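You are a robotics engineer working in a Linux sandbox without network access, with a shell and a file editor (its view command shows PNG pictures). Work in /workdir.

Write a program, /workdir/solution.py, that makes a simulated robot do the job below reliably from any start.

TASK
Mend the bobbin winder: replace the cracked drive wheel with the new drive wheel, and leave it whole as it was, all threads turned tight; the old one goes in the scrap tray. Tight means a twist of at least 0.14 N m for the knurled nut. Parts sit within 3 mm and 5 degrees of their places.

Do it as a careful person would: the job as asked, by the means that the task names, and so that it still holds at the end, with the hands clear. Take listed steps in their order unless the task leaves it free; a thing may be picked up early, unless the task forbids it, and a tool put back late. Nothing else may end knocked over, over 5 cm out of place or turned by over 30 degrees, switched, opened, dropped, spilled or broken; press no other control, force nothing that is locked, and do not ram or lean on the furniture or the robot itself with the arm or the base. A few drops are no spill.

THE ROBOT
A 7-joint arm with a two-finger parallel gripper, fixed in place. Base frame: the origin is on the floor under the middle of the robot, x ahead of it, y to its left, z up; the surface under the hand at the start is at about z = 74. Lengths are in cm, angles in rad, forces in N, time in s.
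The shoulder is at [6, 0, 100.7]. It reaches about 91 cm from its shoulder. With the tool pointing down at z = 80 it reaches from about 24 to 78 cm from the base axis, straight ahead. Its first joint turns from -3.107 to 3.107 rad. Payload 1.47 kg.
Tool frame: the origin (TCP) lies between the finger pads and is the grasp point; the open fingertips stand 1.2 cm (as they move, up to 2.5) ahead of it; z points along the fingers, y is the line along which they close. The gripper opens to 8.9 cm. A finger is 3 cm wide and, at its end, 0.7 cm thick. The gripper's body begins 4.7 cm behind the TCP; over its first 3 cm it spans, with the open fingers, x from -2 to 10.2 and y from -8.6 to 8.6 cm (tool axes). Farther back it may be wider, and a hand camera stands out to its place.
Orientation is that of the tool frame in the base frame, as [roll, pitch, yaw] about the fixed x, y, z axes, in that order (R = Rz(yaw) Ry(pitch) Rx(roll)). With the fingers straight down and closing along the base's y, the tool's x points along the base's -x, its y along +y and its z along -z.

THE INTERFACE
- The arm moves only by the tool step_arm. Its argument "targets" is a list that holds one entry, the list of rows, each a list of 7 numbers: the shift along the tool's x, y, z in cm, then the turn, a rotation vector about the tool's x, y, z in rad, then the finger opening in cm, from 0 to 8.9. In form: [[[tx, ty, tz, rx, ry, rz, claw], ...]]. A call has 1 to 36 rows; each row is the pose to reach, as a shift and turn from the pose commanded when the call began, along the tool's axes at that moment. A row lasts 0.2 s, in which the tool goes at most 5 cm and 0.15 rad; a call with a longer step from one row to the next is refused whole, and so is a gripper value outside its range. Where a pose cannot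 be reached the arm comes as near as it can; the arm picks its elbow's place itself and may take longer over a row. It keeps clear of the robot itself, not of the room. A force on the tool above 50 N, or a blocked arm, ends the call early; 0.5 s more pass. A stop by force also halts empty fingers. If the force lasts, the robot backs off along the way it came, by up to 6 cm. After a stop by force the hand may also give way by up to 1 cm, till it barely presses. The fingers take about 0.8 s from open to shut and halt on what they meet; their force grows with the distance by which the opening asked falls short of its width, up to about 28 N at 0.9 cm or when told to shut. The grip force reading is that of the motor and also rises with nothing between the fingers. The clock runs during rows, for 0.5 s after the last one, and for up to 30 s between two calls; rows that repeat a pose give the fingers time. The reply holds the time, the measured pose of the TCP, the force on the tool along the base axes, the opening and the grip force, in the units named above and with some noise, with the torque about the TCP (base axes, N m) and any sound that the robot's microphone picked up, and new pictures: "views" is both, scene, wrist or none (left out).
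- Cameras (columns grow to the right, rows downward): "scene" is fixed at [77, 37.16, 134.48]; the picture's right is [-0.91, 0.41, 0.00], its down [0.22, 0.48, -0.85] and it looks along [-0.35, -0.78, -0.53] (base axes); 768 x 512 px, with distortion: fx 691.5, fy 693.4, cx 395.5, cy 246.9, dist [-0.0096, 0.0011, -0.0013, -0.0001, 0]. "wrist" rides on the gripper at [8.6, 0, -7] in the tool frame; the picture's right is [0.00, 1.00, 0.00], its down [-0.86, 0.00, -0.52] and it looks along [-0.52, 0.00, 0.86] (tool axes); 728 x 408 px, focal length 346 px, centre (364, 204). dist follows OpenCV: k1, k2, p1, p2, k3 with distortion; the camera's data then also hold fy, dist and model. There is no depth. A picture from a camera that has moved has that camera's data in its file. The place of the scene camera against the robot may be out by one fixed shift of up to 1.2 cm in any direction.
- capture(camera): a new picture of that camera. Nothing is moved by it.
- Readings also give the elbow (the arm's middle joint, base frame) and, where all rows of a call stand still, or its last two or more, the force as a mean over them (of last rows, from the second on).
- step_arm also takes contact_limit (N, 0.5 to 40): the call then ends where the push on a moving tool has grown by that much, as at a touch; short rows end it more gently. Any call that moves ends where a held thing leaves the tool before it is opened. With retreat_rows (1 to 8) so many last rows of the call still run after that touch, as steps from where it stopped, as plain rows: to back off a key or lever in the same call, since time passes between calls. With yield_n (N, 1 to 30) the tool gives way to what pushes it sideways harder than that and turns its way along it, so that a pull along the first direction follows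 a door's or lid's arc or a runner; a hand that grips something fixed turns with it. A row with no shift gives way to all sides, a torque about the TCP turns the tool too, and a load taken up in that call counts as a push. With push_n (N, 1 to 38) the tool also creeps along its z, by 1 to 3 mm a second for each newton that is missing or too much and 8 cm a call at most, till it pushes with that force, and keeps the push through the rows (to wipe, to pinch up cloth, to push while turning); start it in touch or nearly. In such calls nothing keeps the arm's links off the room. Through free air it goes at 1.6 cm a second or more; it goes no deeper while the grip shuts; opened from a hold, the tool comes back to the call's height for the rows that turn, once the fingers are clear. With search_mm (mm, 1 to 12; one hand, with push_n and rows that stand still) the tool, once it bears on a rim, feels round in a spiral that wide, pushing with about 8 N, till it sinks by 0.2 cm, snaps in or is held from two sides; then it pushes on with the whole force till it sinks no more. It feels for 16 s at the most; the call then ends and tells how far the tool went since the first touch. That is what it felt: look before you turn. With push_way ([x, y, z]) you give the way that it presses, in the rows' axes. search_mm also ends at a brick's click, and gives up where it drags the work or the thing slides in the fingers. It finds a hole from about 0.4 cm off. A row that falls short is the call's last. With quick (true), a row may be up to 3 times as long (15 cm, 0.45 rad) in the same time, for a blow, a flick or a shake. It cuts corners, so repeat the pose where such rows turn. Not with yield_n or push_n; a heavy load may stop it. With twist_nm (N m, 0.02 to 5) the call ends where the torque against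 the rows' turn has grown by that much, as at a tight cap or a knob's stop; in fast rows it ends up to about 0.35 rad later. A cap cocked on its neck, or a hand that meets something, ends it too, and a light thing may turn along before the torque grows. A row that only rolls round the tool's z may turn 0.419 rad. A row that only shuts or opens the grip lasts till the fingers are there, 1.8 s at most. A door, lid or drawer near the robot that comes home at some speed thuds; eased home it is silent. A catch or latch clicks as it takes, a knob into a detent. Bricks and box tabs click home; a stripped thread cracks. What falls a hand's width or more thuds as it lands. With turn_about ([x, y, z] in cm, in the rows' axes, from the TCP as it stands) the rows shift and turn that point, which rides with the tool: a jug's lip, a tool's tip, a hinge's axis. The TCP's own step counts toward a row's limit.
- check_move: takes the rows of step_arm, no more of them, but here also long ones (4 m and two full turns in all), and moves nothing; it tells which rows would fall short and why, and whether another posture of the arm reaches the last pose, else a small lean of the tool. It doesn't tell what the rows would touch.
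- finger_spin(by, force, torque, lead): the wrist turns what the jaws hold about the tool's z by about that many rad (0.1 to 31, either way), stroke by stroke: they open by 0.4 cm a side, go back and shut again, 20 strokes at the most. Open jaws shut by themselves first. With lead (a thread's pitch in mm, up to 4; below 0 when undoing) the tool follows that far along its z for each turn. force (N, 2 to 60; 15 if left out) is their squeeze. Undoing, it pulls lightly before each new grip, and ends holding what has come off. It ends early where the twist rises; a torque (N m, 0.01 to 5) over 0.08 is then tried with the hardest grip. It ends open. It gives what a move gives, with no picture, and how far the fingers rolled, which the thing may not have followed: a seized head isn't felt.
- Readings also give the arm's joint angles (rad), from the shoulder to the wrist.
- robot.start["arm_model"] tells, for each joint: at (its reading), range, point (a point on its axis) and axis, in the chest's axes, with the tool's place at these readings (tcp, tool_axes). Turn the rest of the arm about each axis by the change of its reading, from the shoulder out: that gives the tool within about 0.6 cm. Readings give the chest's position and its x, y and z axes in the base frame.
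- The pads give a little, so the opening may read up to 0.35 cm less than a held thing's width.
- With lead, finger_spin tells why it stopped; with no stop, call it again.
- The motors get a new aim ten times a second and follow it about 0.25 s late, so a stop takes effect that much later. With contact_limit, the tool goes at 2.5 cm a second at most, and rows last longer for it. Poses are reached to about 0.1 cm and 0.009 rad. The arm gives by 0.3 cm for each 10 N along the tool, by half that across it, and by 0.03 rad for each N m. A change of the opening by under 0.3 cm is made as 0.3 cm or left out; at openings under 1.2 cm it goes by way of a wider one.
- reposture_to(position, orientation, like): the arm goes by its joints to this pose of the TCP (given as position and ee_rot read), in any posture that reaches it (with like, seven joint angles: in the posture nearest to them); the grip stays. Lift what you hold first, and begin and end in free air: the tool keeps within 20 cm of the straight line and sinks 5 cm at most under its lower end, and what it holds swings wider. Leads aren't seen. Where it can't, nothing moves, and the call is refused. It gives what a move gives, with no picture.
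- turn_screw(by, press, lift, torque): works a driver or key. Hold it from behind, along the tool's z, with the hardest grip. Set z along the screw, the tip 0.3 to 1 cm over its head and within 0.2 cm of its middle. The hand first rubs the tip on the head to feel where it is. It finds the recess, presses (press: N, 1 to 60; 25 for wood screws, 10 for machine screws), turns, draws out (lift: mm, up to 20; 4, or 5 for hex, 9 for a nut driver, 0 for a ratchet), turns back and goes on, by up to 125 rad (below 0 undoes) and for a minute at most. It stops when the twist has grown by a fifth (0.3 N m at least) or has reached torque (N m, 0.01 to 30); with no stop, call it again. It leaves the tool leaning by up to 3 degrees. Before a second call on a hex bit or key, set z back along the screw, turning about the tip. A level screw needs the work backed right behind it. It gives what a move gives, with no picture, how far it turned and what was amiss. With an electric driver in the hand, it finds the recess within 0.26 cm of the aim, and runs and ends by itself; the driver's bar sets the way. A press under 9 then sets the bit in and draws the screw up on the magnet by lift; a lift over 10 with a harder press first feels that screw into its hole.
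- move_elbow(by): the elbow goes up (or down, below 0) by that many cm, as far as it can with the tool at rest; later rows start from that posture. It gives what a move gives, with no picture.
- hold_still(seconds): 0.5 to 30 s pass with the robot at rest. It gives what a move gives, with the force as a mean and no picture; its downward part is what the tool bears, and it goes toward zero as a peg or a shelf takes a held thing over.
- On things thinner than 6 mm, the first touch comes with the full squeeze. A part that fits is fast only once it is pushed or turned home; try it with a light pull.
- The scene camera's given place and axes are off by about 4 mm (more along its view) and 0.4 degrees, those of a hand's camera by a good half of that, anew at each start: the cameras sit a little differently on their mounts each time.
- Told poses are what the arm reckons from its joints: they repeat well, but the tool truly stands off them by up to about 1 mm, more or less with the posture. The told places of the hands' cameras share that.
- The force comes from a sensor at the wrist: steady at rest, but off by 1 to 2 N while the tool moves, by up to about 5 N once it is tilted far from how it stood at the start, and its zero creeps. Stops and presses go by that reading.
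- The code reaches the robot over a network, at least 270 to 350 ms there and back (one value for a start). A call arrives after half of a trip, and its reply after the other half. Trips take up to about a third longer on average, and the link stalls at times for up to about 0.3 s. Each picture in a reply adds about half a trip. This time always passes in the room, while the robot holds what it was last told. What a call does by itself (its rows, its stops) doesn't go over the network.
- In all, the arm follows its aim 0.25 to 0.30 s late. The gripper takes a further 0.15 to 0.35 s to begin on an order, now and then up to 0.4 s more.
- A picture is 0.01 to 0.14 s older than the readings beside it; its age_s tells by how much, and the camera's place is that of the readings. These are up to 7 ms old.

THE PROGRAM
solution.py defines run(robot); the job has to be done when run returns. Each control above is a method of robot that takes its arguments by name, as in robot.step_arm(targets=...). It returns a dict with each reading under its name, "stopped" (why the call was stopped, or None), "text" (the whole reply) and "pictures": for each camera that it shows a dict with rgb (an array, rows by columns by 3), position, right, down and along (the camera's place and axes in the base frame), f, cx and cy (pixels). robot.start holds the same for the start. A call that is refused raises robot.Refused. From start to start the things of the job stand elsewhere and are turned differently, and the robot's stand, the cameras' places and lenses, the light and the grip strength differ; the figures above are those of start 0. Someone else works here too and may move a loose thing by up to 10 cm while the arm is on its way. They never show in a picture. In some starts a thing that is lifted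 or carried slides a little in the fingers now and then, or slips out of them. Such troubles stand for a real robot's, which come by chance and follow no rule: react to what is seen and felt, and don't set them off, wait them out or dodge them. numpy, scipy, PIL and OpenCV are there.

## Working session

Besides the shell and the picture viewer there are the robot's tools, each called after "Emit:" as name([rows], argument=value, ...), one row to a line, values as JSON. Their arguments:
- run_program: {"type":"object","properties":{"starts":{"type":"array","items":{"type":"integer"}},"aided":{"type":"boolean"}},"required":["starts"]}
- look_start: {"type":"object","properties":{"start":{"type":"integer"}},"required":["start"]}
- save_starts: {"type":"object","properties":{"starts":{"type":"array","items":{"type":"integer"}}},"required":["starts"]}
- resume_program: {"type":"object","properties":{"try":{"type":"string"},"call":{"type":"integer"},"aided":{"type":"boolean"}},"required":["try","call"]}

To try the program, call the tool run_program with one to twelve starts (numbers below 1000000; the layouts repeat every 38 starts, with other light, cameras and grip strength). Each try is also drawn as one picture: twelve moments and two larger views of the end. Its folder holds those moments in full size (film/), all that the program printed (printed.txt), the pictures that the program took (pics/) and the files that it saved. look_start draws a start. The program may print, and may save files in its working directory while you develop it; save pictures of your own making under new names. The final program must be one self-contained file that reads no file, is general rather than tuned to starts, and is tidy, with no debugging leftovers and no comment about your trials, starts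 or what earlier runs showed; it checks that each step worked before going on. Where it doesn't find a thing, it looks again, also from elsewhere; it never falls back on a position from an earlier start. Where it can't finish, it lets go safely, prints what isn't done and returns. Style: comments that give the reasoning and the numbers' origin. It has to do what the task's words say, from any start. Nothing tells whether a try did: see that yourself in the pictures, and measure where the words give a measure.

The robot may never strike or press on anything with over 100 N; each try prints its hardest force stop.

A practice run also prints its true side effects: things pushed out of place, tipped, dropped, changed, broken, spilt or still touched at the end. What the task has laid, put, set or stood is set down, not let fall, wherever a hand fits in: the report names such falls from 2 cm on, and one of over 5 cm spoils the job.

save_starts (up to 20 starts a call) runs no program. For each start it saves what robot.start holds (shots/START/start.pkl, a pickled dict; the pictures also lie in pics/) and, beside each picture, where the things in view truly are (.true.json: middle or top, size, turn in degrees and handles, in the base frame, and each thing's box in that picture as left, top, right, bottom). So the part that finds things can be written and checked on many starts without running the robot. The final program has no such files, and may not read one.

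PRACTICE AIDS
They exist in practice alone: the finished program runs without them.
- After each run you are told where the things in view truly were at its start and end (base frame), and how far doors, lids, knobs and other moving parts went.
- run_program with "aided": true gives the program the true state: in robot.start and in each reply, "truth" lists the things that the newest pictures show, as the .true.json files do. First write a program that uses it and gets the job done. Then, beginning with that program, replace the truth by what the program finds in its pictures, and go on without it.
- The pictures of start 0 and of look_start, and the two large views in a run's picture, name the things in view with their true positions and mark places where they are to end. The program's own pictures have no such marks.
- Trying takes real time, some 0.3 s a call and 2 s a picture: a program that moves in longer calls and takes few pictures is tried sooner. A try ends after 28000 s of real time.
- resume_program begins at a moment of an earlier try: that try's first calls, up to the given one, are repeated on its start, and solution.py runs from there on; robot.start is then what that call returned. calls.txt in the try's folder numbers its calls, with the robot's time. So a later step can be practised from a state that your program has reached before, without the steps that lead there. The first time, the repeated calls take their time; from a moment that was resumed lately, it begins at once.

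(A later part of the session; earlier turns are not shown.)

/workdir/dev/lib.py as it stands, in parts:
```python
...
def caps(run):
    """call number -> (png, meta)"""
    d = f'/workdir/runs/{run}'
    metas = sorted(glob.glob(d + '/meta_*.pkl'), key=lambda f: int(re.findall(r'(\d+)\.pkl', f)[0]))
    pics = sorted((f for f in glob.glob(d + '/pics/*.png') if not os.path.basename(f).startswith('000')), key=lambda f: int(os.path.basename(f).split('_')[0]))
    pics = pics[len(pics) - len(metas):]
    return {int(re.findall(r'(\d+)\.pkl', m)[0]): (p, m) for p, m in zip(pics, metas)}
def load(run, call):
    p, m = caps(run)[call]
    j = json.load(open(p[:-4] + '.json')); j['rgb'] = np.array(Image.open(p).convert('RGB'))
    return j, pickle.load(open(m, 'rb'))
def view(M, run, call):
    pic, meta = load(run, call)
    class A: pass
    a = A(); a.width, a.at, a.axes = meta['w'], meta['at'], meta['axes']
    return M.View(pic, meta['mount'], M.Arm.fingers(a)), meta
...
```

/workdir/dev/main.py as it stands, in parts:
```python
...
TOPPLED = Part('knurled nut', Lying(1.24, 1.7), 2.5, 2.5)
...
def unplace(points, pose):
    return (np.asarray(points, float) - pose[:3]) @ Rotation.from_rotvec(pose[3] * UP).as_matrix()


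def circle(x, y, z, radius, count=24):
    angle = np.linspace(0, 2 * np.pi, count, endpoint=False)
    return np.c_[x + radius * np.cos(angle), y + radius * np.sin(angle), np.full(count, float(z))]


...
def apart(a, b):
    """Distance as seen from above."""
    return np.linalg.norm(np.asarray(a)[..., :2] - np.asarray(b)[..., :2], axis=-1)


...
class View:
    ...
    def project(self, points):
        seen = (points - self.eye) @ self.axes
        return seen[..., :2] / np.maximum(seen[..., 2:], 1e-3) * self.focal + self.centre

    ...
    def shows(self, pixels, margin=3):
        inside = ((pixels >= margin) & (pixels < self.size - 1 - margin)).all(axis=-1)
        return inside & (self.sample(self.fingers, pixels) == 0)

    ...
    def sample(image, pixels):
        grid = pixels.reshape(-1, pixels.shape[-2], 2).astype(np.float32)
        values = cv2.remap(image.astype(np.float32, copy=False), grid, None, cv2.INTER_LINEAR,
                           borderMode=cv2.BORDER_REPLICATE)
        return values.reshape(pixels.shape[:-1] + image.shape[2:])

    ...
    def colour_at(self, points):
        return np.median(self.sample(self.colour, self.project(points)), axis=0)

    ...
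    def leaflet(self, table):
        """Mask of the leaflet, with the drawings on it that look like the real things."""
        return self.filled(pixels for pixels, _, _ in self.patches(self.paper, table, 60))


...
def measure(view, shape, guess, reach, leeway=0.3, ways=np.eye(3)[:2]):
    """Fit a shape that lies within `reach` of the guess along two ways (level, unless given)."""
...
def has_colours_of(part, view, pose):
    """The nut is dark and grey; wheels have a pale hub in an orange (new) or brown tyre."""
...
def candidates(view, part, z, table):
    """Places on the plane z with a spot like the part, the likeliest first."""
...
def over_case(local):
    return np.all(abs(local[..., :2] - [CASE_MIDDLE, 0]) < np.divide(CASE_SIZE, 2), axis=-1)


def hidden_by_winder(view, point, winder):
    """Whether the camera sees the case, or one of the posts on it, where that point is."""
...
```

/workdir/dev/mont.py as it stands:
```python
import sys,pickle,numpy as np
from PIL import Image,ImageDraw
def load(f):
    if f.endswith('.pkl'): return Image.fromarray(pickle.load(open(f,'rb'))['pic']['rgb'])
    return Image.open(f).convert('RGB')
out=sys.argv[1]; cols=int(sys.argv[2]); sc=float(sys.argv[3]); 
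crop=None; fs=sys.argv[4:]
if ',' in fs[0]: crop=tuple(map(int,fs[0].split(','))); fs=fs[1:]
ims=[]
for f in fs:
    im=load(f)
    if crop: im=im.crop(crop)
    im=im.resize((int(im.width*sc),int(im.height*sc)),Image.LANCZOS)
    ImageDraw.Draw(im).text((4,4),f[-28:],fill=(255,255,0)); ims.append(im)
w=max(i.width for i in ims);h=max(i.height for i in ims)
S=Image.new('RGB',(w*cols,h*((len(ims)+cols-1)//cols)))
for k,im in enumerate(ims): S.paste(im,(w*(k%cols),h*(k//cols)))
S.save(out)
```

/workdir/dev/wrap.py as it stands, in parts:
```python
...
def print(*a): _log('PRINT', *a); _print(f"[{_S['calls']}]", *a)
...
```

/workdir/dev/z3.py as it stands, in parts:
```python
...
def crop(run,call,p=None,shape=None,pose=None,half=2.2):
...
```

Emit:
run_program(starts=[136,138,140,141,123,142,143,144,145,146], aided=true)

```text
start 136: the program ran to its end; ended at 2844 s after 1588 calls; force stops 0; side effects: none; picture: runs/022_start136/film.png
truly, at the start (base frame, cm): new drive wheel middle [54.2, -20.8, 76.8], turned -27.0 degrees; knurled nut middle [49.9, -35.7, 82.5], turned -135.0 degrees; cracked drive wheel middle [49.9, -35.7, 80.9], turned -135.0 degrees; winder scrap top [30.6, -52.1, 74.4], turned -146.0 degrees; peg block middle [54.2, -20.8, 75.3], turned -117.0 degrees; bobbin winder middle [46.3, -39.2, 79.0], turned -135.0 degrees
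truly, at the end (base frame, cm): new drive wheel middle [49.9, -35.7, 80.9], turned -28.0 degrees; knurled nut middle [36.0, -30.8, 75.2], turned 45.0 degrees; cracked drive wheel middle [30.6, -52.2, 75.1], turned -135.0 degrees; winder scrap top [30.6, -52.1, 74.4], turned -146.0 degrees; bobbin winder middle [46.3, -39.2, 79.0], turned -135.0 degrees; peg block middle [54.1, -20.7, 75.3], turned -117.0 degrees; scrap tray middle [30.6, -52.1, 75.5], turned -146.0 degrees; leaflet middle [56.2, -64.1, 87.3], turned -122.0 degrees
[54] Setback: the knurled nut slipped out of the fingers.
[160] Setback: the knurled nut slipped out of the fingers.
[182] Setback: the knurled nut slipped out of the fingers.
[368] Setback: the nut will not stand on its open end.
[558] Setback: the nut will not stand on its open end.
[750] Setback: the nut will not stand on its open end.
[933] Setback: the nut will not stand on its open end.
[1118] Setback: the nut will not stand on its open end.
[1206] Setback: the knurled nut slipped out of the fingers.
[1395] Setback: the nut will not stand on its open end.
[1587] Setback: the nut will not stand on its open end.
[1588] Stopped, as the nut will not stand on its open end. Not done: tightening the nut.

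start 138: the program ran to its end; ended at 856 s after 347 calls; force stops 0; side effects: none; picture: runs/022_start138/film.png
truly, at the start (base frame, cm): new drive wheel middle [56.7, -29.1, 76.8], turned -38.0 degrees; knurled nut middle [46.3, -39.2, 82.5], turned -135.0 degrees; cracked drive wheel middle [46.3, -39.2, 80.9], turned -135.0 degrees; winder scrap top [30.1, -57.2, 74.4], turned -139.0 degrees; bobbin winder middle [42.8, -42.8, 79.0], turned -135.0 degrees; peg block middle [56.7, -29.1, 75.3], turned -128.0 degrees; scrap tray middle [30.1, -57.2, 75.5], turned -139.0 degrees
truly, at the end (base frame, cm): new drive wheel middle [46.4, -39.3, 80.9], turned -38.0 degrees; knurled nut middle [46.3, -39.3, 82.5], turned -100.0 degrees; cracked drive wheel middle [30.0, -57.3, 75.1], turned -125.0 degrees; winder scrap top [30.1, -57.2, 74.4], turned -139.0 degrees; bobbin winder middle [42.8, -42.8, 79.0], turned -135.0 degrees; peg block middle [56.7, -29.2, 75.3], turned -128.0 degrees; scrap tray middle [30.1, -57.2, 75.5], turned -139.0 degrees; leaflet middle [56.0, -70.4, 87.3], turned -117.0 degrees
[55] Setback: the knurled nut slipped out of the fingers.
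[165] Setback: the knurled nut slipped out of the fingers.
[192] Setback: the knurled nut slipped out of the fingers.
[240] Setback: the knurled nut slipped out of the fingers.
[347] The new wheel is on, the nut is tight and the cracked wheel is in the scrap tray.

start 140: the program ran to its end; ended at 961 s after 376 calls; force stops 0; side effects: none; picture: runs/022_start140/film.png
truly, at the start (base frame, cm): new drive wheel middle [66.3, -24.9, 76.8], turned -21.0 degrees; knurled nut middle [60.5, -39.2, 82.5], turned -135.0 degrees; cracked drive wheel middle [60.5, -39.2, 80.9], turned -135.0 degrees; winder scrap top [40.2, -54.4, 74.4], turned -130.0 degrees
truly, at the end (base frame, cm): new drive wheel middle [60.5, -39.2, 80.9], turned -21.0 degrees; knurled nut middle [60.5, -39.2, 82.5], turned 86.0 degrees; cracked drive wheel middle [40.2, -54.5, 75.1], turned -135.0 degrees; winder scrap top [40.2, -54.4, 74.4], turned -130.0 degrees; bobbin winder middle [56.9, -42.8, 79.0], turned -135.0 degrees; peg block middle [66.4, -25.0, 75.3], turned -111.0 degrees; leaflet middle [65.4, -63.0, 87.3], turned -138.0 degrees; scrap tray middle [40.2, -54.4, 75.5], turned -130.0 degrees
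[54] Setback: the knurled nut slipped out of the fingers.
[155] Setback: the knurled nut is not where it was.
[325] Setback: the knurled nut slipped out of the fingers.
[376] The new wheel is on, the nut is tight and the cracked wheel is in the scrap tray.

start 141: the program ran to its end; ended at 488 s after 200 calls; force stops 0; side effects: none; picture: runs/022_start141/film.png
truly, at the start (base frame, cm): new drive wheel middle [51.2, -24.6, 76.8], turned -46.0 degrees; knurled nut middle [53.4, -39.2, 82.5], turned -135.0 degrees; cracked drive wheel middle [53.4, -39.2, 80.9], turned -135.0 degrees; winder scrap top [35.5, -52.8, 74.4], turned -130.0 degrees; peg block middle [51.2, -24.6, 75.3], turned -136.0 degrees; bobbin winder middle [49.9, -42.8, 79.0], turned -135.0 degrees
truly, at the end (base frame, cm): new drive wheel middle [53.4, -39.2, 80.9], turned -46.0 degrees; knurled nut middle [54.9, -50.4, 75.2], turned 96.0 degrees; cracked drive wheel middle [35.5, -53.0, 75.1], turned -135.0 degrees; winder scrap top [35.5, -52.8, 74.4], turned -130.0 degrees; bobbin winder middle [49.9, -42.7, 79.0], turned -135.0 degrees; leaflet middle [58.3, -69.9, 87.3], turned -118.0 degrees; scrap tray middle [35.5, -52.8, 75.5], turned -130.0 degrees; peg block middle [51.1, -24.5, 75.3], turned -136.0 degrees
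[49] Setback: the knurled nut slipped out of the fingers.
[164] Setback: the knurled nut slipped out of the fingers.
[200] Stopped, as the knurled nut is not to be seen. Not done: tightening the nut.

start 123: the program ran to its end; ended at 861 s after 323 calls; force stops 0; side effects: none; picture: runs/022_start123/film.png
truly, at the start (base frame, cm): new drive wheel middle [52.5, -31.4, 76.8], turned -51.0 degrees; knurled nut middle [60.5, -39.2, 82.5], turned -135.0 degrees; cracked drive wheel middle [60.5, -39.2, 80.9], turned -135.0 degrees; winder scrap top [42.6, -58.1, 74.4], turned -137.0 degrees
truly, at the end (base frame, cm): new drive wheel middle [60.5, -39.2, 80.9], turned -51.0 degrees; knurled nut middle [60.5, -39.2, 82.5], turned 42.0 degrees; bobbin winder middle [56.9, -42.7, 79.0], turned -135.0 degrees; peg block middle [52.5, -31.4, 75.3], turned -141.0 degrees; scrap tray middle [42.6, -58.1, 75.5], turned -137.0 degrees; leaflet middle [67.8, -69.9, 87.3], turned -156.0 degrees
[51] Setback: the knurled nut slipped out of the fingers.
[200] Setback: the knurled nut slipped out of the fingers.
[216] Setback: the knurled nut is not where it was.
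[323] The new wheel is on, the nut is tight and the cracked wheel is in the scrap tray.

start 142: the program ran to its end; ended at 784 s after 298 calls; force stops 0; side effects: none; picture: runs/022_start142/film.png
truly, at the start (base frame, cm): new drive wheel middle [55.5, -25.4, 76.8], turned -75.0 degrees; knurled nut middle [64.0, -35.7, 82.5], turned -135.0 degrees; cracked drive wheel middle [64.0, -35.7, 80.9], turned -135.0 degrees; winder scrap top [40.9, -49.6, 74.4], turned -130.0 degrees; scrap tray middle [40.9, -49.6, 75.5], turned -130.0 degrees; peg block middle [55.5, -25.4, 75.3], turned -165.0 degrees
truly, at the end (base frame, cm): new drive wheel middle [64.0, -35.7, 80.9], turned -74.0 degrees; knurled nut middle [64.0, -35.7, 82.5], turned 42.0 degrees; cracked drive wheel middle [41.0, -49.8, 75.1], turned -135.0 degrees; winder scrap top [40.9, -49.6, 74.4], turned -130.0 degrees; bobbin winder middle [60.5, -39.2, 79.0], turned -135.0 degrees; leaflet middle [74.9, -53.6, 87.3], turned -138.0 degrees; peg block middle [55.5, -25.5, 75.3], turned -165.0 degrees; scrap tray middle [40.9, -49.6, 75.5], turned -130.0 degrees
[54] Setback: the knurled nut slipped out of the fingers.
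[245] Setback: the knurled nut slipped out of the fingers.
[298] The new wheel is on, the nut is tight and the cracked wheel is in the scrap tray.

start 143: the program ran to its end; ended at 731 s after 260 calls; force stops 0; side effects: none; picture: runs/022_start143/film.png
truly, at the start (base frame, cm): new drive wheel middle [64.3, -19.4, 76.8], turned -39.0 degrees; knurled nut middle [53.4, -32.2, 82.5], turned -135.0 degrees; cracked drive wheel middle [53.4, -32.2, 80.9], turned -135.0 degrees; winder scrap top [41.1, -51.7, 74.4], turned -141.0 degrees; bobbin winder middle [49.9, -35.7, 79.0], turned -135.0 degrees; scrap tray middle [41.1, -51.7, 75.5], turned -141.0 degrees; peg block middle [64.3, -19.4, 75.3], turned -129.0 degrees; leaflet middle [66.8, -62.2, 87.3], turned -153.0 degrees
truly, at the end (base frame, cm): new drive wheel middle [53.4, -32.1, 80.9], turned -38.0 degrees; knurled nut middle [53.4, -32.1, 82.5], turned 14.0 degrees; cracked drive wheel middle [41.0, -51.7, 75.1], turned -135.0 degrees; bobbin winder middle [49.9, -35.7, 79.0], turned -135.0 degrees; peg block middle [64.3, -19.3, 75.3], turned -129.0 degrees; scrap tray middle [41.1, -51.7, 75.5], turned -141.0 degrees; leaflet middle [66.8, -62.2, 87.3], turned -153.0 degrees
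[47] Setback: the knurled nut slipped out of the fingers.
[155] Setback: the knurled nut slipped out of the fingers.
[260] The new wheel is on, the nut is tight and the cracked wheel is in the scrap tray.

start 144: the program ran to its end; ended at 1074 s after 428 calls; force stops 0; side effects: none; picture: runs/022_start144/film.png
truly, at the start (base frame, cm): new drive wheel middle [53.0, -22.5, 76.8], turned -49.0 degrees; knurled nut middle [60.5, -32.1, 82.5], turned -135.0 degrees; cracked drive wheel middle [60.5, -32.1, 80.9], turned -135.0 degrees; winder scrap top [42.1, -50.6, 74.4], turned -165.0 degrees; peg block middle [53.0, -22.5, 75.3], turned -139.0 degrees; bobbin winder middle [56.9, -35.7, 79.0], turned -135.0 degrees; scrap tray middle [42.1, -50.6, 75.5], turned -165.0 degrees
truly, at the end (base frame, cm): new drive wheel middle [60.4, -32.1, 80.9], turned -50.0 degrees; knurled nut middle [60.4, -32.1, 82.5], turned 90.0 degrees; cracked drive wheel middle [42.0, -50.5, 75.1], turned -135.0 degrees; winder scrap top [42.1, -50.6, 74.4], turned -165.0 degrees; bobbin winder middle [56.9, -35.7, 79.0], turned -135.0 degrees; peg block middle [53.1, -22.6, 75.3], turned -139.0 degrees; scrap tray middle [42.1, -50.6, 75.5], turned -165.0 degrees; leaflet middle [75.3, -61.7, 87.3], turned -137.0 degrees
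[47] Setback: the knurled nut slipped out of the fingers.
[211] Setback: the knurled nut slipped out of the fingers.
[238] Setback: the knurled nut slipped out of the fingers.
[263] Setback: the knurled nut slipped out of the fingers.
[317] Setback: the knurled nut slipped out of the fingers.
[428] The new wheel is on, the nut is tight and the cracked wheel is in the scrap tray.

start 145: the program ran to its end; ended at 794 s after 294 calls; force stops 0; side effects: none; picture: runs/022_start145/film.png
truly, at the start (base frame, cm): new drive wheel middle [47.9, -24.4, 76.8], turned -38.0 degrees; knurled nut middle [56.9, -35.7, 82.5], turned -135.0 degrees; cracked drive wheel middle [56.9, -35.7, 80.9], turned -135.0 degrees; winder scrap top [33.3, -49.0, 74.4], turned -152.0 degrees
truly, at the end (base frame, cm): new drive wheel middle [56.9, -35.6, 80.9], turned -38.0 degrees; knurled nut middle [56.9, -35.7, 82.5], turned 8.0 degrees; cracked drive wheel middle [33.2, -49.0, 75.1], turned -141.0 degrees; winder scrap top [33.4, -49.0, 74.4], turned -152.0 degrees; bobbin winder middle [53.4, -39.2, 79.0], turned -135.0 degrees; peg block middle [47.9, -24.4, 75.3], turned -128.0 degrees; leaflet middle [78.6, -53.8, 87.3], turned -119.0 degrees; scrap tray middle [33.4, -49.0, 75.5], turned -152.0 degrees
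[47] Setback: the knurled nut slipped out of the fingers.
[187] Setback: the knurled nut slipped out of the fingers.
[294] The new wheel is on, the nut is tight and the cracked wheel is in the scrap tray.

start 146: the program ran to its end; ended at 690 s after 238 calls; force stops 0; side effects: none; picture: runs/022_start146/film.png
truly, at the start (base frame, cm): new drive wheel middle [60.6, -12.3, 76.8], turned -68.0 degrees; knurled nut middle [56.9, -28.6, 82.5], turned -135.0 degrees; cracked drive wheel middle [56.9, -28.6, 80.9], turned -135.0 degrees; winder scrap top [38.5, -48.2, 74.4], turned -131.0 degrees; peg block middle [60.6, -12.3, 75.3], turned -158.0 degrees
truly, at the end (base frame, cm): new drive wheel middle [57.0, -28.6, 80.9], turned -68.0 degrees; knurled nut middle [57.0, -28.6, 82.5], turned 50.0 degrees; cracked drive wheel middle [38.4, -48.1, 75.1], turned -135.0 degrees; winder scrap top [38.5, -48.2, 74.4], turned -131.0 degrees; bobbin winder middle [53.4, -32.2, 79.0], turned -135.0 degrees; peg block middle [60.6, -12.3, 75.3], turned -158.0 degrees; leaflet middle [77.7, -47.5, 87.3], turned -123.0 degrees; scrap tray middle [38.5, -48.2, 75.5], turned -131.0 degrees
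[47] Setback: the knurled nut slipped out of the fingers.
[189] Setback: the knurled nut slipped out of the fingers.
[238] The new wheel is on, the nut is tight and the cracked wheel is in the scrap tray.
```

```bash
cd /workdir && awk '$1>=180 && $1<=300' runs/022_start136/log.txt | cut -c1-220 | head -150
```

```text
180  440.4   line_up WITH_WHEEL
180  440.4     sight_winder WITH_WHEEL
182  444.3       > step_arm [46.45, -31.49, 88.89] w 0.0 F [0.0, 0.4, -0.5] Tz 0.0 stopped in row 8: the held thing left the tool; the commanded pose is now the measured one heard: thud
182  444.3   PRINT Setback: the knurled nut slipped out of the fingers.
182  444.3   free_hand
183  446.3   fetch_nut
183  446.3     find knurled upended toppled
183  446.3       overview [ 49.91 -35.65  80.19   3.92]
185  450.6         > reposture_to [35.89, -35.12, 109.97] w 8.89 F [-0.3, 0.1, -0.3] Tz 0.0 
186  450.6       case_in = [ 46.29 -39.22  78.99   0.78]
186  450.6       sightings knurled   true [ 34.8 -44.   74.3] tilt 90
186  450.6       sightings upended   true [ 34.8 -44.   74.3] tilt 90
186  450.6       sightings toppled [ 35.02 -43.95  73.99   2.39] q1.00   true [ 34.8  -44.    73.95] tilt 90
186  450.6       clear_view = 3.92
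191  458.3       sightings knurled   true [ 34.8 -44.   74.3] tilt 90
191  458.3       sightings upended   true [ 34.8 -44.   74.3] tilt 90
191  458.3       sightings toppled [ 34.9  -43.92  74.1    2.37] q0.78   true [ 34.8  -44.    73.95] tilt 90
191  458.3     find = toppled   true [ 34.8 -44.   74.3] tilt 90
191  458.3     pick toppled
191  458.3       roomiest = grip(225,0.9,3.1)
191  458.3       clear_view = 3.92
191  458.3       locate toppled 3.92 4.30
195  464.5         measure shape = [ 34.76 -44.1   74.7    2.38] q0.81
197  469.4         measure shape = [ 34.68 -44.15  74.43   2.37] q0.72
197  469.4       roomiest = grip(570,0.9,3.1)
202  479.1     park
202  479.1       roomiest = grip(570,0.9,3.1)
205  483.6       set_down 73.99
207  488.7         > step_arm [35.87, -30.65, 77.02] w 1.8 F [-0.2, 0.3, 0.2] Tz 0.01 stopped in row 11: touch by as much as was asked; the commanded pose now lies on the r
209  492.2     find knurled upended toppled
209  492.2       clear_view = 3.92
214  497.9       sightings knurled   true [ 36.5 -30.4  74.3] tilt 90
214  497.9       sightings upended   true [ 36.5 -30.4  74.3] tilt 90
214  497.9       sightings toppled [ 36.64 -30.3   74.     2.06] q0.88   true [ 36.5  -30.4   73.95] tilt 90
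214  497.9     find = toppled   true [ 36.5 -30.4  74.3] tilt 90
214  497.9     pick toppled
214  497.9       roomiest = grip(225,0,3.1)
214  497.9       clear_view = 3.92
214  497.9       locate toppled 3.92 4.30
218  504.0         measure shape = [ 36.59 -30.36  74.12   2.07] q0.87
220  509.1         measure shape = [ 36.51 -30.42  74.07   2.06] q0.75
220  509.1       roomiest = grip(225,0,3.1)
224  517.0     park
224  517.0       roomiest = grip(225,0,3.1)
227  520.3       set_down 73.99
229  525.7         > step_arm [35.86, -30.69, 76.82] w 1.8 F [-0.8, 0.7, 2.1] Tz 0.0 stopped in row 13: touch by as much as was asked; the commanded pose now lies on the r
231  529.5     find knurled upended toppled
231  529.5       clear_view = 3.92
235  533.5       sightings knurled   true [ 35.7 -30.9  74.3] tilt 90
235  533.5       sightings upended   true [ 35.7 -30.9  74.3] tilt 90
235  533.5       sightings toppled [ 35.79 -30.82  74.01   2.36] q0.74   true [ 35.7  -30.9   73.95] tilt 90
235  533.5     find = toppled   true [ 35.7 -30.9  74.3] tilt 90
235  533.5     pick toppled
235  533.5       roomiest = grip(315,0,2.5)
235  533.5       clear_view = 5.50
235  533.5       locate toppled 5.50 3.70
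240  541.1         measure shape = [ 35.76 -30.86  74.03   2.36] q0.89
242  546.2         measure shape = [ 35.78 -30.87  74.02   2.39] q0.64
242  546.2       roomiest = grip(316,0,2.5)
246  553.9     park
246  553.9       roomiest = grip(315,0,2.5)
249  557.1       set_down 73.99
251  562.6         > step_arm [35.88, -30.68, 76.82] w 2.59 F [-0.5, 0.2, 0.3] Tz 0.0 stopped in row 13: touch by as much as was asked; the commanded pose now lies on the r
253  566.1     find knurled upended toppled
253  566.1       clear_view = 3.92
258  572.2       sightings knurled   true [ 35.9 -30.7  74.3] tilt 90
258  572.2       sightings upended   true [ 35.9 -30.7  74.3] tilt 90
258  572.2       sightings toppled [ 35.89 -30.68  74.05   2.37] q0.77   true [ 35.9  -30.7   73.95] tilt 90
258  572.2     find = toppled   true [ 35.9 -30.7  74.3] tilt 90
258  572.2     pick toppled
258  572.2       roomiest = grip(316,0,2.5)
258  572.2       clear_view = 5.52
258  572.2       locate toppled 5.52 3.70
263  580.4         measure shape = [ 35.86 -30.69  74.02   2.36] q0.89
265  585.5         measure shape = [ 35.89 -30.69  74.     2.38] q0.68
265  585.5       roomiest = grip(316,0,2.5)
269  593.4     park
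269  593.4       roomiest = grip(315,0,2.5)
272  596.6       set_down 73.99
274  601.9         > step_arm [35.86, -30.68, 76.8] w 2.56 F [-0.2, -0.1, 0.2] Tz 0.0 stopped in row 12: touch by as much as was asked; the commanded pose now lies on the r
276  605.4     find knurled upended toppled
276  605.4       clear_view = 3.92
281  611.5       sightings knurled   true [ 35.8 -30.7  74.3] tilt 90
281  611.5       sightings upended   true [ 35.8 -30.7  74.3] tilt 90
281  611.5       sightings toppled [ 35.88 -30.67  74.04   2.35] q0.74   true [ 35.8  -30.7   73.95] tilt 90
281  611.5     find = toppled   true [ 35.8 -30.7  74.3] tilt 90
281  611.5     pick toppled
281  611.5       roomiest = grip(315,-0.7,2.5)
281  611.5       clear_view = 5.49
281  611.5       locate toppled 5.49 3.70
286  619.5         measure shape = [ 35.85 -30.68  74.07   2.34] q0.88
288  624.6         measure shape = [ 35.86 -30.67  73.99   2.35] q0.67
288  624.6       roomiest = grip(315,0,2.5)
292  632.3     park
292  632.3       roomiest = grip(315,0,2.5)
295  635.5       set_down 73.99
297  640.8         > step_arm [35.9, -30.65, 76.83] w 2.56 F [-0.6, 0.3, 0.3] Tz 0.0 stopped in row 12: touch by as much as was asked; the commanded pose now lies on the r
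299  644.4     find knurled upended toppled
299  644.4       clear_view = 3.92
```

```bash
cd /workdir && awk '$1>=160' runs/022_start141/log.txt | cut -c1-220 | head -120; cat dev/z3.py
```

```text
160  410.9   line_up WITH_WHEEL
160  410.9     sight_winder WITH_WHEEL
162  415.1       DROP knurled nut 1 [ 53.23 -39.28  89.13]
164  418.4   PRINT Setback: the knurled nut slipped out of the fingers.
164  418.4   free_hand
165  420.2   fetch_nut
165  420.2     find knurled upended toppled
165  420.2       overview [ 53.3  -39.23  80.26   3.93]
167  424.4         > reposture_to [39.26, -38.51, 110.02] w 8.89 F [0.3, 0.7, -0.6] Tz 0.01 
168  424.4       case_in = [ 49.67 -42.76  79.06   0.79]
168  424.4       sightings knurled [ 55.24 -50.56  74.05   0.  ] q0.77   true [ 54.9 -50.4  74.3] tilt 90
168  424.4       sightings upended   true [ 54.9 -50.4  74.3] tilt 90
168  424.4       sightings toppled [ 54.82 -50.31  74.05   1.91] q0.80   true [ 54.9  -50.4   73.95] tilt 90
168  424.4       clear_view = 8.90
173  431.9       sightings knurled   true [ 54.9 -50.4  74.3] tilt 90
173  431.9       sightings upended   true [ 54.9 -50.4  74.3] tilt 90
173  431.9       sightings toppled   true [ 54.9  -50.4   73.95] tilt 90
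173  431.9       overview [ 39.45 -27.74  80.26]
175  439.6         > reposture_to [25.47, -27.06, 110.0] w 8.89 F [0.8, 0.2, -0.3] Tz 0.02 
176  439.6       case_in = [ 49.04 -42.13  79.06   0.78]
176  439.6       sightings knurled   true [ 54.9 -50.4  74.3] tilt 90
176  439.6       sightings upended   true [ 54.9 -50.4  74.3] tilt 90
176  439.6       sightings toppled   true [ 54.9  -50.4   73.95] tilt 90
176  439.6       overview [ 64.79 -25.38  80.26]
178  445.4         > reposture_to [51.09, -28.68, 110.16] w 8.89 F [0.2, 0.6, -0.5] Tz 0.01 
179  445.4       case_in = [ 50.41 -42.05  79.06   0.79]
179  445.4       sightings knurled   true [ 54.9 -50.4  74.3] tilt 90
179  445.4       sightings upended   true [ 54.9 -50.4  74.3] tilt 90
179  445.4       sightings toppled [ 54.84 -50.32  74.04   0.12] q0.83   true [ 54.9  -50.4   73.95] tilt 90
179  445.4       clear_view = 8.90
184  455.5       sightings knurled   true [ 54.9 -50.4  74.3] tilt 90
184  455.5       sightings upended   true [ 54.9 -50.4  74.3] tilt 90
184  455.5       sightings toppled   true [ 54.9  -50.4   73.95] tilt 90
184  455.5       overview [ 41.81 -53.09  80.26]
186  462.2         > reposture_to [28.54, -48.5, 110.06] w 8.89 F [0.1, 0.9, -0.3] Tz 0.01 
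187  462.2       case_in = [ 49.58 -42.76  79.06   0.79]
187  462.2       sightings knurled [ 55.12 -50.35  74.06   0.  ] q0.69   true [ 54.9 -50.4  74.3] tilt 90
187  462.2       sightings upended   true [ 54.9 -50.4  74.3] tilt 90
187  462.2       sightings toppled [ 54.73 -50.29  74.06  -0.06] q0.82   true [ 54.9  -50.4   73.95] tilt 90
187  462.2       clear_view = 8.90
191  469.7       sightings knurled   true [ 54.9 -50.4  74.3] tilt 90
191  469.7       sightings upended   true [ 54.9 -50.4  74.3] tilt 90
191  469.7       sightings toppled   true [ 54.9  -50.4   73.95] tilt 90
191  469.7       overview [ 67.16 -50.72  80.26]
193  476.3         > reposture_to [48.8, -45.46, 110.04] w 8.89 F [0.1, 0.8, -0.8] Tz 0.01 
194  476.3       case_in = [ 49.64 -42.75  79.06   0.79]
194  476.3       sightings knurled [ 55.09 -50.38  74.05  -0.18] q0.68   true [ 54.9 -50.4  74.3] tilt 90
194  476.3       sightings upended   true [ 54.9 -50.4  74.3] tilt 90
194  476.3       sightings toppled [ 54.81 -50.35  74.03   0.11] q0.97   true [ 54.9  -50.4   73.95] tilt 90
194  476.3       clear_view = 8.90
199  484.6       sightings knurled   true [ 54.9 -50.4  74.3] tilt 90
199  484.6       sightings upended   true [ 54.9 -50.4  74.3] tilt 90
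199  484.6       sightings toppled   true [ 54.9  -50.4   73.95] tilt 90
199  484.6 free_hand
200  488.1 PRINT Stopped, as the knurled nut is not to be seen. Not done: tightening the nut.
import sys; sys.path.insert(0,'dev'); import lib, main as M, numpy as np, cv2
from PIL import Image
tiles=[]
def crop(run,call,p=None,shape=None,pose=None,half=2.2):
    v,m=lib.view(M,run,call); pic,_=lib.load(run,call)
    t=m['truth']['knurled nut']; c=np.array(t['centre'],float) if p is None else np.array(p,float)
    px=v.project(c); r=half*v.focal/np.linalg.norm(v.eye-c)
    s=170/r
    A=np.array([[s,0,170-s*px[0]],[0,s,170-s*px[1]]])
    im=cv2.warpAffine(pic['rgb'],A,(340,340),flags=cv2.INTER_CUBIC)
    im=(255*(im/255.)**0.6).astype(np.uint8)
    if shape is not None:
        _,pp,_=M.visible_rims(v,shape,pose)
        for q in pp@A[:,:2].T+A[:,2]: cv2.circle(im,tuple(int(x) for x in q),1,(255,0,0),-1)
    cv2.putText(im,f'{run[-3:]}:{call}',(4,14),0,0.5,(255,255,0))
    return im
if __name__=='__main__':
    L=[('017_start109',c) for c in (75,80,138,140,144,148,150)]+[('017_start114',c) for c in (107,119)]+[('017_start109',c) for c in (58,62,64)]
    ims=[crop(*x) for x in L]
    Image.fromarray(np.vstack([np.hstack(ims[k:k+4]) for k in (0,4,8)])).save('/tmp/up.png')
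```

```bash
cd /workdir && ls runs/022_start141/pics | tail -20; cat dev/lib.py; python - <<'E'
import sys; sys.path.insert(0,'dev'); import lib, main as M, numpy as np, z3
from PIL import Image
a=[lib.load('022_start141',c)[0]['rgb'] for c in (173,194)]
top=np.hstack(a)
cr=np.hstack([z3.crop('022_start141',c,half=3) for c in (168,173,179,194)])
cr=np.pad(cr,((0,0),(0,top.shape[1]-cr.shape[1]),(0,0)))
Image.fromarray(np.vstack([top,cr])).save('/tmp/a.png')
E
```

```text
176_wrist.json
176_wrist.png
189_wrist.json
189_wrist.png
195_wrist.json
195_wrist.png
198_wrist.json
198_wrist.png
201_wrist.json
201_wrist.png
207_wrist.json
207_wrist.png
210_wrist.json
210_wrist.png
214_wrist.json
214_wrist.png
217_wrist.json
217_wrist.png
223_wrist.json
223_wrist.png
import glob, os, json, pickle, re, sys, numpy as np
from PIL import Image
sys.path.insert(0, '/workdir/dev')
def caps(run):
    """call number -> (png, meta)"""
    d = f'/workdir/runs/{run}'
    metas = sorted(glob.glob(d + '/meta_*.pkl'), key=lambda f: int(re.findall(r'(\d+)\.pkl', f)[0]))
    pics = sorted((f for f in glob.glob(d + '/pics/*.png') if not os.path.basename(f).startswith('000')), key=lambda f: int(os.path.basename(f).split('_')[0]))
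    pics = pics[len(pics) - len(metas):]
    return {int(re.findall(r'(\d+)\.pkl', m)[0]): (p, m) for p, m in zip(pics, metas)}
def load(run, call):
    p, m = caps(run)[call]
    j = json.load(open(p[:-4] + '.json')); j['rgb'] = np.array(Image.open(p).convert('RGB'))
    return j, pickle.load(open(m, 'rb'))
def view(M, run, call):
    pic, meta = load(run, call)
    class A: pass
    a = A(); a.width, a.at, a.axes = meta['w'], meta['at'], meta['axes']
    return M.View(pic, meta['mount'], M.Arm.fingers(a)), meta
if __name__ == '__main__':
    # lib.py out cols scale [crop] run:call,call ...
    import subprocess
    args = sys.argv[1:]; fs = []; head = []
    for a in args:
        if ':' in a:
            r, cs = a.split(':'); c = caps(r); fs += [c[int(k)][0] for k in cs.split(',')]
        else: head.append(a)
    subprocess.run(['python', '/workdir/dev/mont.py'] + head + fs)
```

View /tmp/a.png

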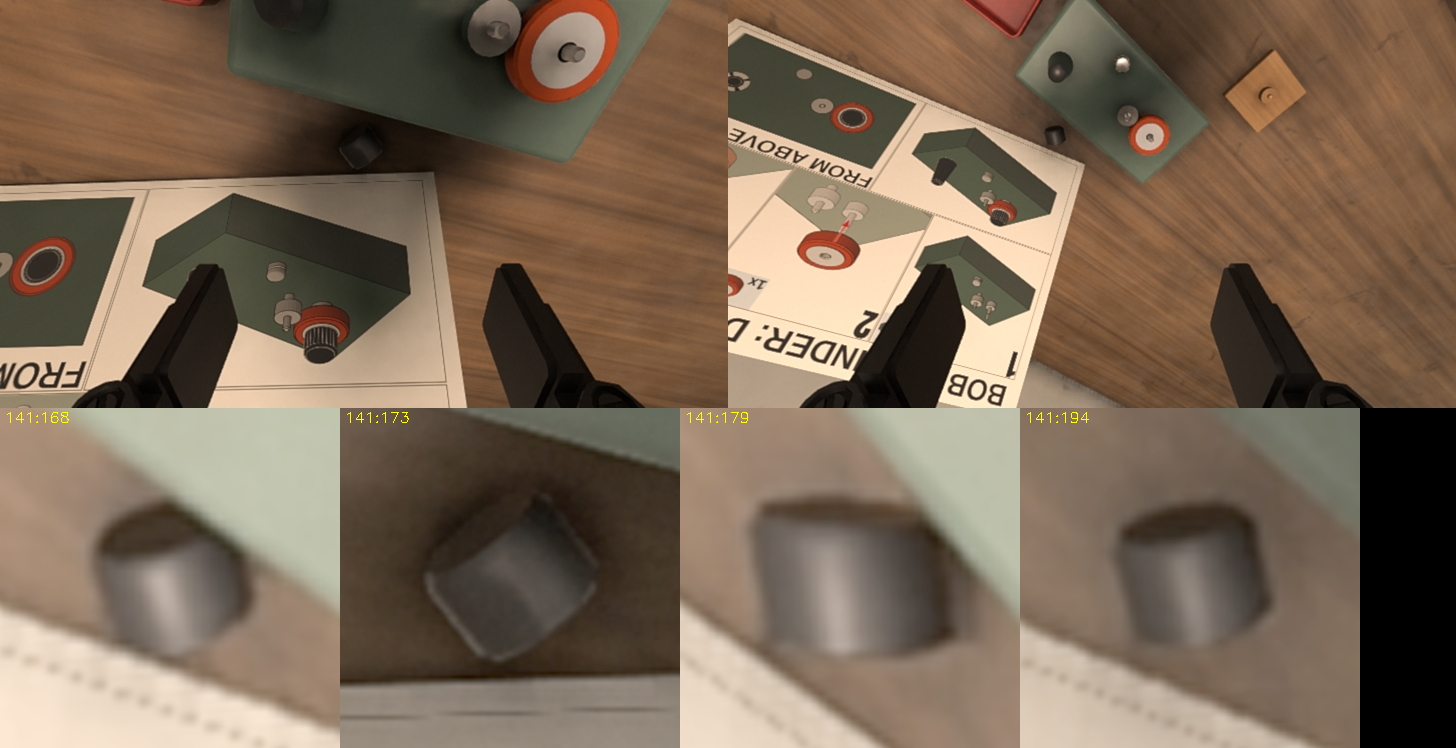

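```bash
cd /workdir && python - <<'E'
import sys; sys.path.insert(0,'dev'); import lib, main as M, numpy as np, cv2
from PIL import Image
np.set_printoptions(precision=2,suppress=True)
v,m=lib.view(M,'022_start141',173)
w=m['winder']; table=w[2]-M.SEAT
print(M.candidates(v,M.TOPPLED,table,table)[:5])
p=np.array([54.85,-50.35,table])
for h in np.arange(12)*np.pi/12:
    s=M.measure(v,M.TOPPLED.shape,np.r_[p,h],0.9,leeway=0.05); print(s.pose,round(s.quality,2), M.has_colours_of(M.TOPPLED,v,s.pose), M.hidden_by_winder(v,s.pose[:3]+2.5*M.UP,w))
for r in (0.5,1.0,2.0,2.6): print(r,v.colour_at(M.circle(p[0],p[1],table+1.4,r)))
pic,_=lib.load('022_start141',173)
Image.fromarray(np.hstack([pic['rgb'],np.dstack([v.charcoal*255,v.leaflet(table)*120,v.teal*255]).astype(np.uint8)])).save('/tmp/a.png')
E
```

```text
[[ 52.62 -40.32  74.06]
 [ 64.62 -63.52  74.06]
 [ 45.42 -50.12  74.06]
 [ 55.42 -60.72  74.06]
 [ 60.42 -48.92  74.06]]
[ 54.85 -50.42  74.05   0.1 ] 0.76 True False
[ 54.84 -50.39  74.06   0.17] 0.62 True False
[ 54.95 -50.96  74.05   0.44] 0.47 True False
[ 55.41 -50.21  74.04   0.77] 0.36 True False
[ 55.13 -51.15  74.05   1.08] 0.43 True False
[ 54.89 -50.49  74.05   1.49] 0.55 True False
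[ 54.7  -50.55  74.06   1.62] 0.61 True False
[ 54.79 -50.53  74.05   1.73] 0.58 True False
[ 54.79 -50.32  74.07   2.13] 0.58 True False
[ 55.22 -50.89  74.05   2.56] 0.45 True False
[ 54.53 -50.24  74.05   2.67] 0.49 True False
[ 55.45 -50.36  74.05   2.98] 0.51 True False
0.5 [-0.18  0.2  -1.03]
1.0 [-0.17  0.14 -1.43]
2.0 [ 0.02 -0.09 -1.46]
2.6 [-0.01 -0.04 -1.2 ]
```

View /tmp/a.png

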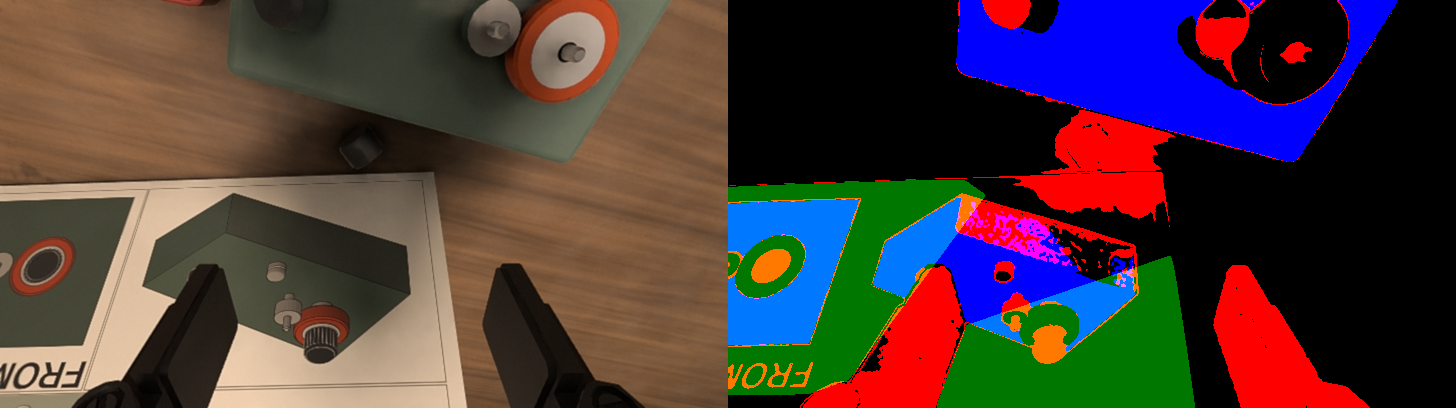

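```bash
cd /workdir && ls dev; for f in t6 t7 t8; do echo "== $f"; cat dev/$f.py; done; ls runs | awk -F_ '{print $1}' | uniq -c
```

```text
aided.py
b1.py
base.py
c1.py
c2.py
e1.py
e2.py
e3.py
e4.py
e5.py
e6.py
lib.py
m1.py
main.py
main_v1.py
main_v2.py
main_v3.py
main_v4.py
main_v5.py
mk.sh
mont.py
mounts.pkl
pp.sh
sheet.py
t1.py
t10.py
t2.py
t3.py
t4.py
t5.py
t6.py
t7.py
t8.py
t9.py
vis0.py
vis1.py
wrap.py
x_drop.py
x_dropnut.py
x_flip.py
x_shake.py
z1.py
z2.py
z3.py
z4.py
z5.py
== t6
import sys; sys.path.insert(0,'dev'); import lib, main as M, numpy as np, glob, os, pickle
from multiprocessing import Pool
np.set_printoptions(precision=1,suppress=True)
def one(run):
    out=[]; C=lib.caps(run); job=M.Job.__new__(M.Job); job.tray=None; job.table=74.; job.block=None
    if 4 not in C: return [run+' no 4']
    try: v,m=lib.view(M,run,4)
    except Exception as e: return [run+' '+repr(e)]
    case=M.case_in(v,74.); 
    if case is None or not job.take_stock(v,case): return [run+' no stock']
    T=lib.load(run,list(C)[-1])[1]['truth']
    job.block=np.array(T['peg block']['centre'])
    lane=[(-0.7, 0.7, 0, 0.7, 0), (-40, -3, 0, 8.6, 0)]
    g=lambda p:M.gap_to(job.leaflet,np.r_[p[:3],M.azimuth(p)],lane)
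    line=f"{run} leaflet {len(job.leaflet)} near {M.apart(job.leaflet,job.winder).min():.1f} robotside {np.mean(M.unplace(job.leaflet,job.winder)[:,1]<5):.2f} gaps "+' '.join(f"{g(np.array(T[k]['centre'],float)):.1f}/{M.apart(T[k]['centre'],M.SHOULDER):.0f}" for k in ('peg block','scrap tray'))+f" {g(job.winder):.1f} |"
    for c in C:
        m=pickle.load(open(C[c][1],'rb')); t=m['truth'].get('knurled nut')
        if m['cam']!='wrist' or m['w']<8 or m['winder'] is None or not t or t['centre'][2]>77 or M.apart(t['centre'],m['at'])>3 or m['at'][2]>95: continue
        v,m=lib.view(M,run,c)
        q=[max([s.quality for s in M.sightings_of(p,v,m['winder'],job.block) if M.apart(s.pose,t['centre'])<1],default=0) for p in M.NUTS]
        line+=f" {c}:t{t['tilt']} "+'/'.join(f'{x:.2f}' for x in q)
    return [line]
if __name__=='__main__':
    runs=[os.path.basename(d) for p in sys.argv[1:] for d in sorted(glob.glob('runs/'+p))]
    with Pool(2) as P:
        for o in P.imap(one,runs): print('\n'.join(o),flush=True)
== t7
import sys; sys.path.insert(0,'dev'); import lib, main as M, numpy as np, glob, os, pickle
from multiprocessing import Pool
def one(run):
    C=lib.caps(run); job=M.Job.__new__(M.Job); job.table=74.; line=run
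    for c in C:
        m=pickle.load(open(C[c][1],'rb'))
        if m['cam']!='wrist' or m['w']<8 or m['winder'] is None or m['at'][2]>95: continue
        for p in (M.OLD,M.NUT):
            t=m['truth'].get(p.name)
            if t and M.apart(t['centre'],m['at'])<3:
                job.view,m=lib.view(M,run,c); job.last_seen={p:np.r_[t['centre'],0]}
                line+=f" {p.name[:3]}{t['centre'][2]:.0f}:{int(job.in_tray(p))}"
    return line
if __name__=='__main__':
    runs=[os.path.basename(d) for p in sys.argv[1:] for d in sorted(glob.glob('runs/'+p))]
    with Pool(2) as P:
        for o in P.imap(one,runs): print(o,flush=True)
== t8
import sys; sys.path.insert(0,'dev'); import lib, numpy as np, glob, os, pickle
for d in sorted(glob.glob('runs/01[4-8]*')):
    run=os.path.basename(d); line=run
    for c,(p,m) in lib.caps(run).items():
        m=pickle.load(open(m,'rb'))
        if m['cam']!='wrist': continue
        for n,w in (('knurled nut',2.5),('new drive wheel',4.35),('cracked drive wheel',4.35)):
            t=m['truth'].get(n)
            if t and abs(m['w']-w)<0.25 and np.linalg.norm(m['at']-t['centre'])<4: line+=f" {n[:3]}{(m['at']-t['centre'])[2]:.1f}/t{t['tilt']}"
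    print(line)
      1 003
      1 004
      1 005
      1 006
      1 007
      1 008
      6 009
     10 010
      1 011
      1 012
      1 013
     12 014
     12 015
      1 016
      4 017
      8 018
      8 019
     12 020
      4 021
     10 022
```

```bash
cd /workdir && cat > dev/t11.py <<'E'
import sys; sys.path.insert(0,'dev'); import lib, main as M, numpy as np, glob, os, pickle
from multiprocessing import Pool
def one(run):
    out=[]; C=lib.caps(run)
    for c in list(C)[:70]:
        m=pickle.load(open(C[c][1],'rb')); t=m['truth'].get('knurled nut')
        if m['cam']!='wrist' or m['w']<8 or m['winder'] is None or not t or t['centre'][2]>76.5: continue
        v,m=lib.view(M,run,c); w=m['winder']; table=w[2]-M.SEAT; p=np.array(t['centre'],float)
        if not v.shows(v.project(p[None]),15)[0] or M.hidden_by_winder(v,p+M.UP*.9,w): continue
        red,blue,light=np.moveaxis(v.colour,2,0)
        base=(red > -0.27) & (red < -0.08) & (blue > 0.08) & (light < 0.1)
        sc=[]
        for black in ((red>-.3)&(red<.1)&(light<-1.3),(red>-.3)&(red<.1)&(light<-1.3)&(blue>0),(red>-.3)&(red<-.04)&(light<-1.3),(red>-.3)&(red<.1)&(light<-1.3)&(blue-red>0.08),light<-99):
            v.charcoal=base|black
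            cs=[q for q in M.candidates(v,M.NUT,table,table) if not M.over_case(M.unplace(q,w)) and not M.hidden_by_winder(v,q+1.8*M.UP,w)][:3]
            g=v.sample(v.charcoal,v.project(M.circle(*p[:2],table+1.6,0.7))).mean()
            sc.append(int(any(M.apart(q,p)<1 for q in cs) and g>0.6))
        out.append((run,c,round(m['at'][2]),t['tilt'],sc,np.round(v.colour_at(M.circle(*p[:2],table+1.6,0.7)),2),np.round(v.colour_at(M.circle(*p[:2],table+1.4,2.3)),2)))
    return out
if __name__=='__main__':
    runs=[os.path.basename(d) for p in sys.argv[1:] for d in sorted(glob.glob('runs/'+p))]
    with Pool(2) as P: R=[x for o in P.imap(one,runs) for x in o]
    print(len(R),np.sum([r[4] for r in R],axis=0))
    for r in R:
        if len(set(r[4][:4]))>1: print(*r)
E
time python dev/t11.py '01[4-9]*' '02*'
```

```text
579 [557 562 561 561 559]
018_start119 170 90 0 [0, 1, 1, 1, 1] [-0.19  0.21 -0.47] [-0.04  0.08 -0.83]
018_start120 140 90 90 [1, 1, 0, 0, 0] [-0.09  0.1  -1.41] [-0.05  0.08  0.06]
022_start141 173 90 90 [0, 1, 1, 1, 1] [-0.18  0.19 -1.14] [ 0.01 -0.08 -1.32]
022_start141 184 90 90 [0, 1, 1, 1, 1] [-0.18  0.19 -1.15] [-0.   -0.06 -1.27]
022_start141 191 90 90 [0, 1, 1, 1, 1] [-0.18  0.18 -1.15] [-0.   -0.08 -1.33]
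022_start141 199 90 90 [0, 1, 1, 1, 1] [-0.18  0.19 -1.13] [ 0.   -0.08 -1.32]
real	0m44.713s
user	1m19.512s
sys	0m3.705s
```

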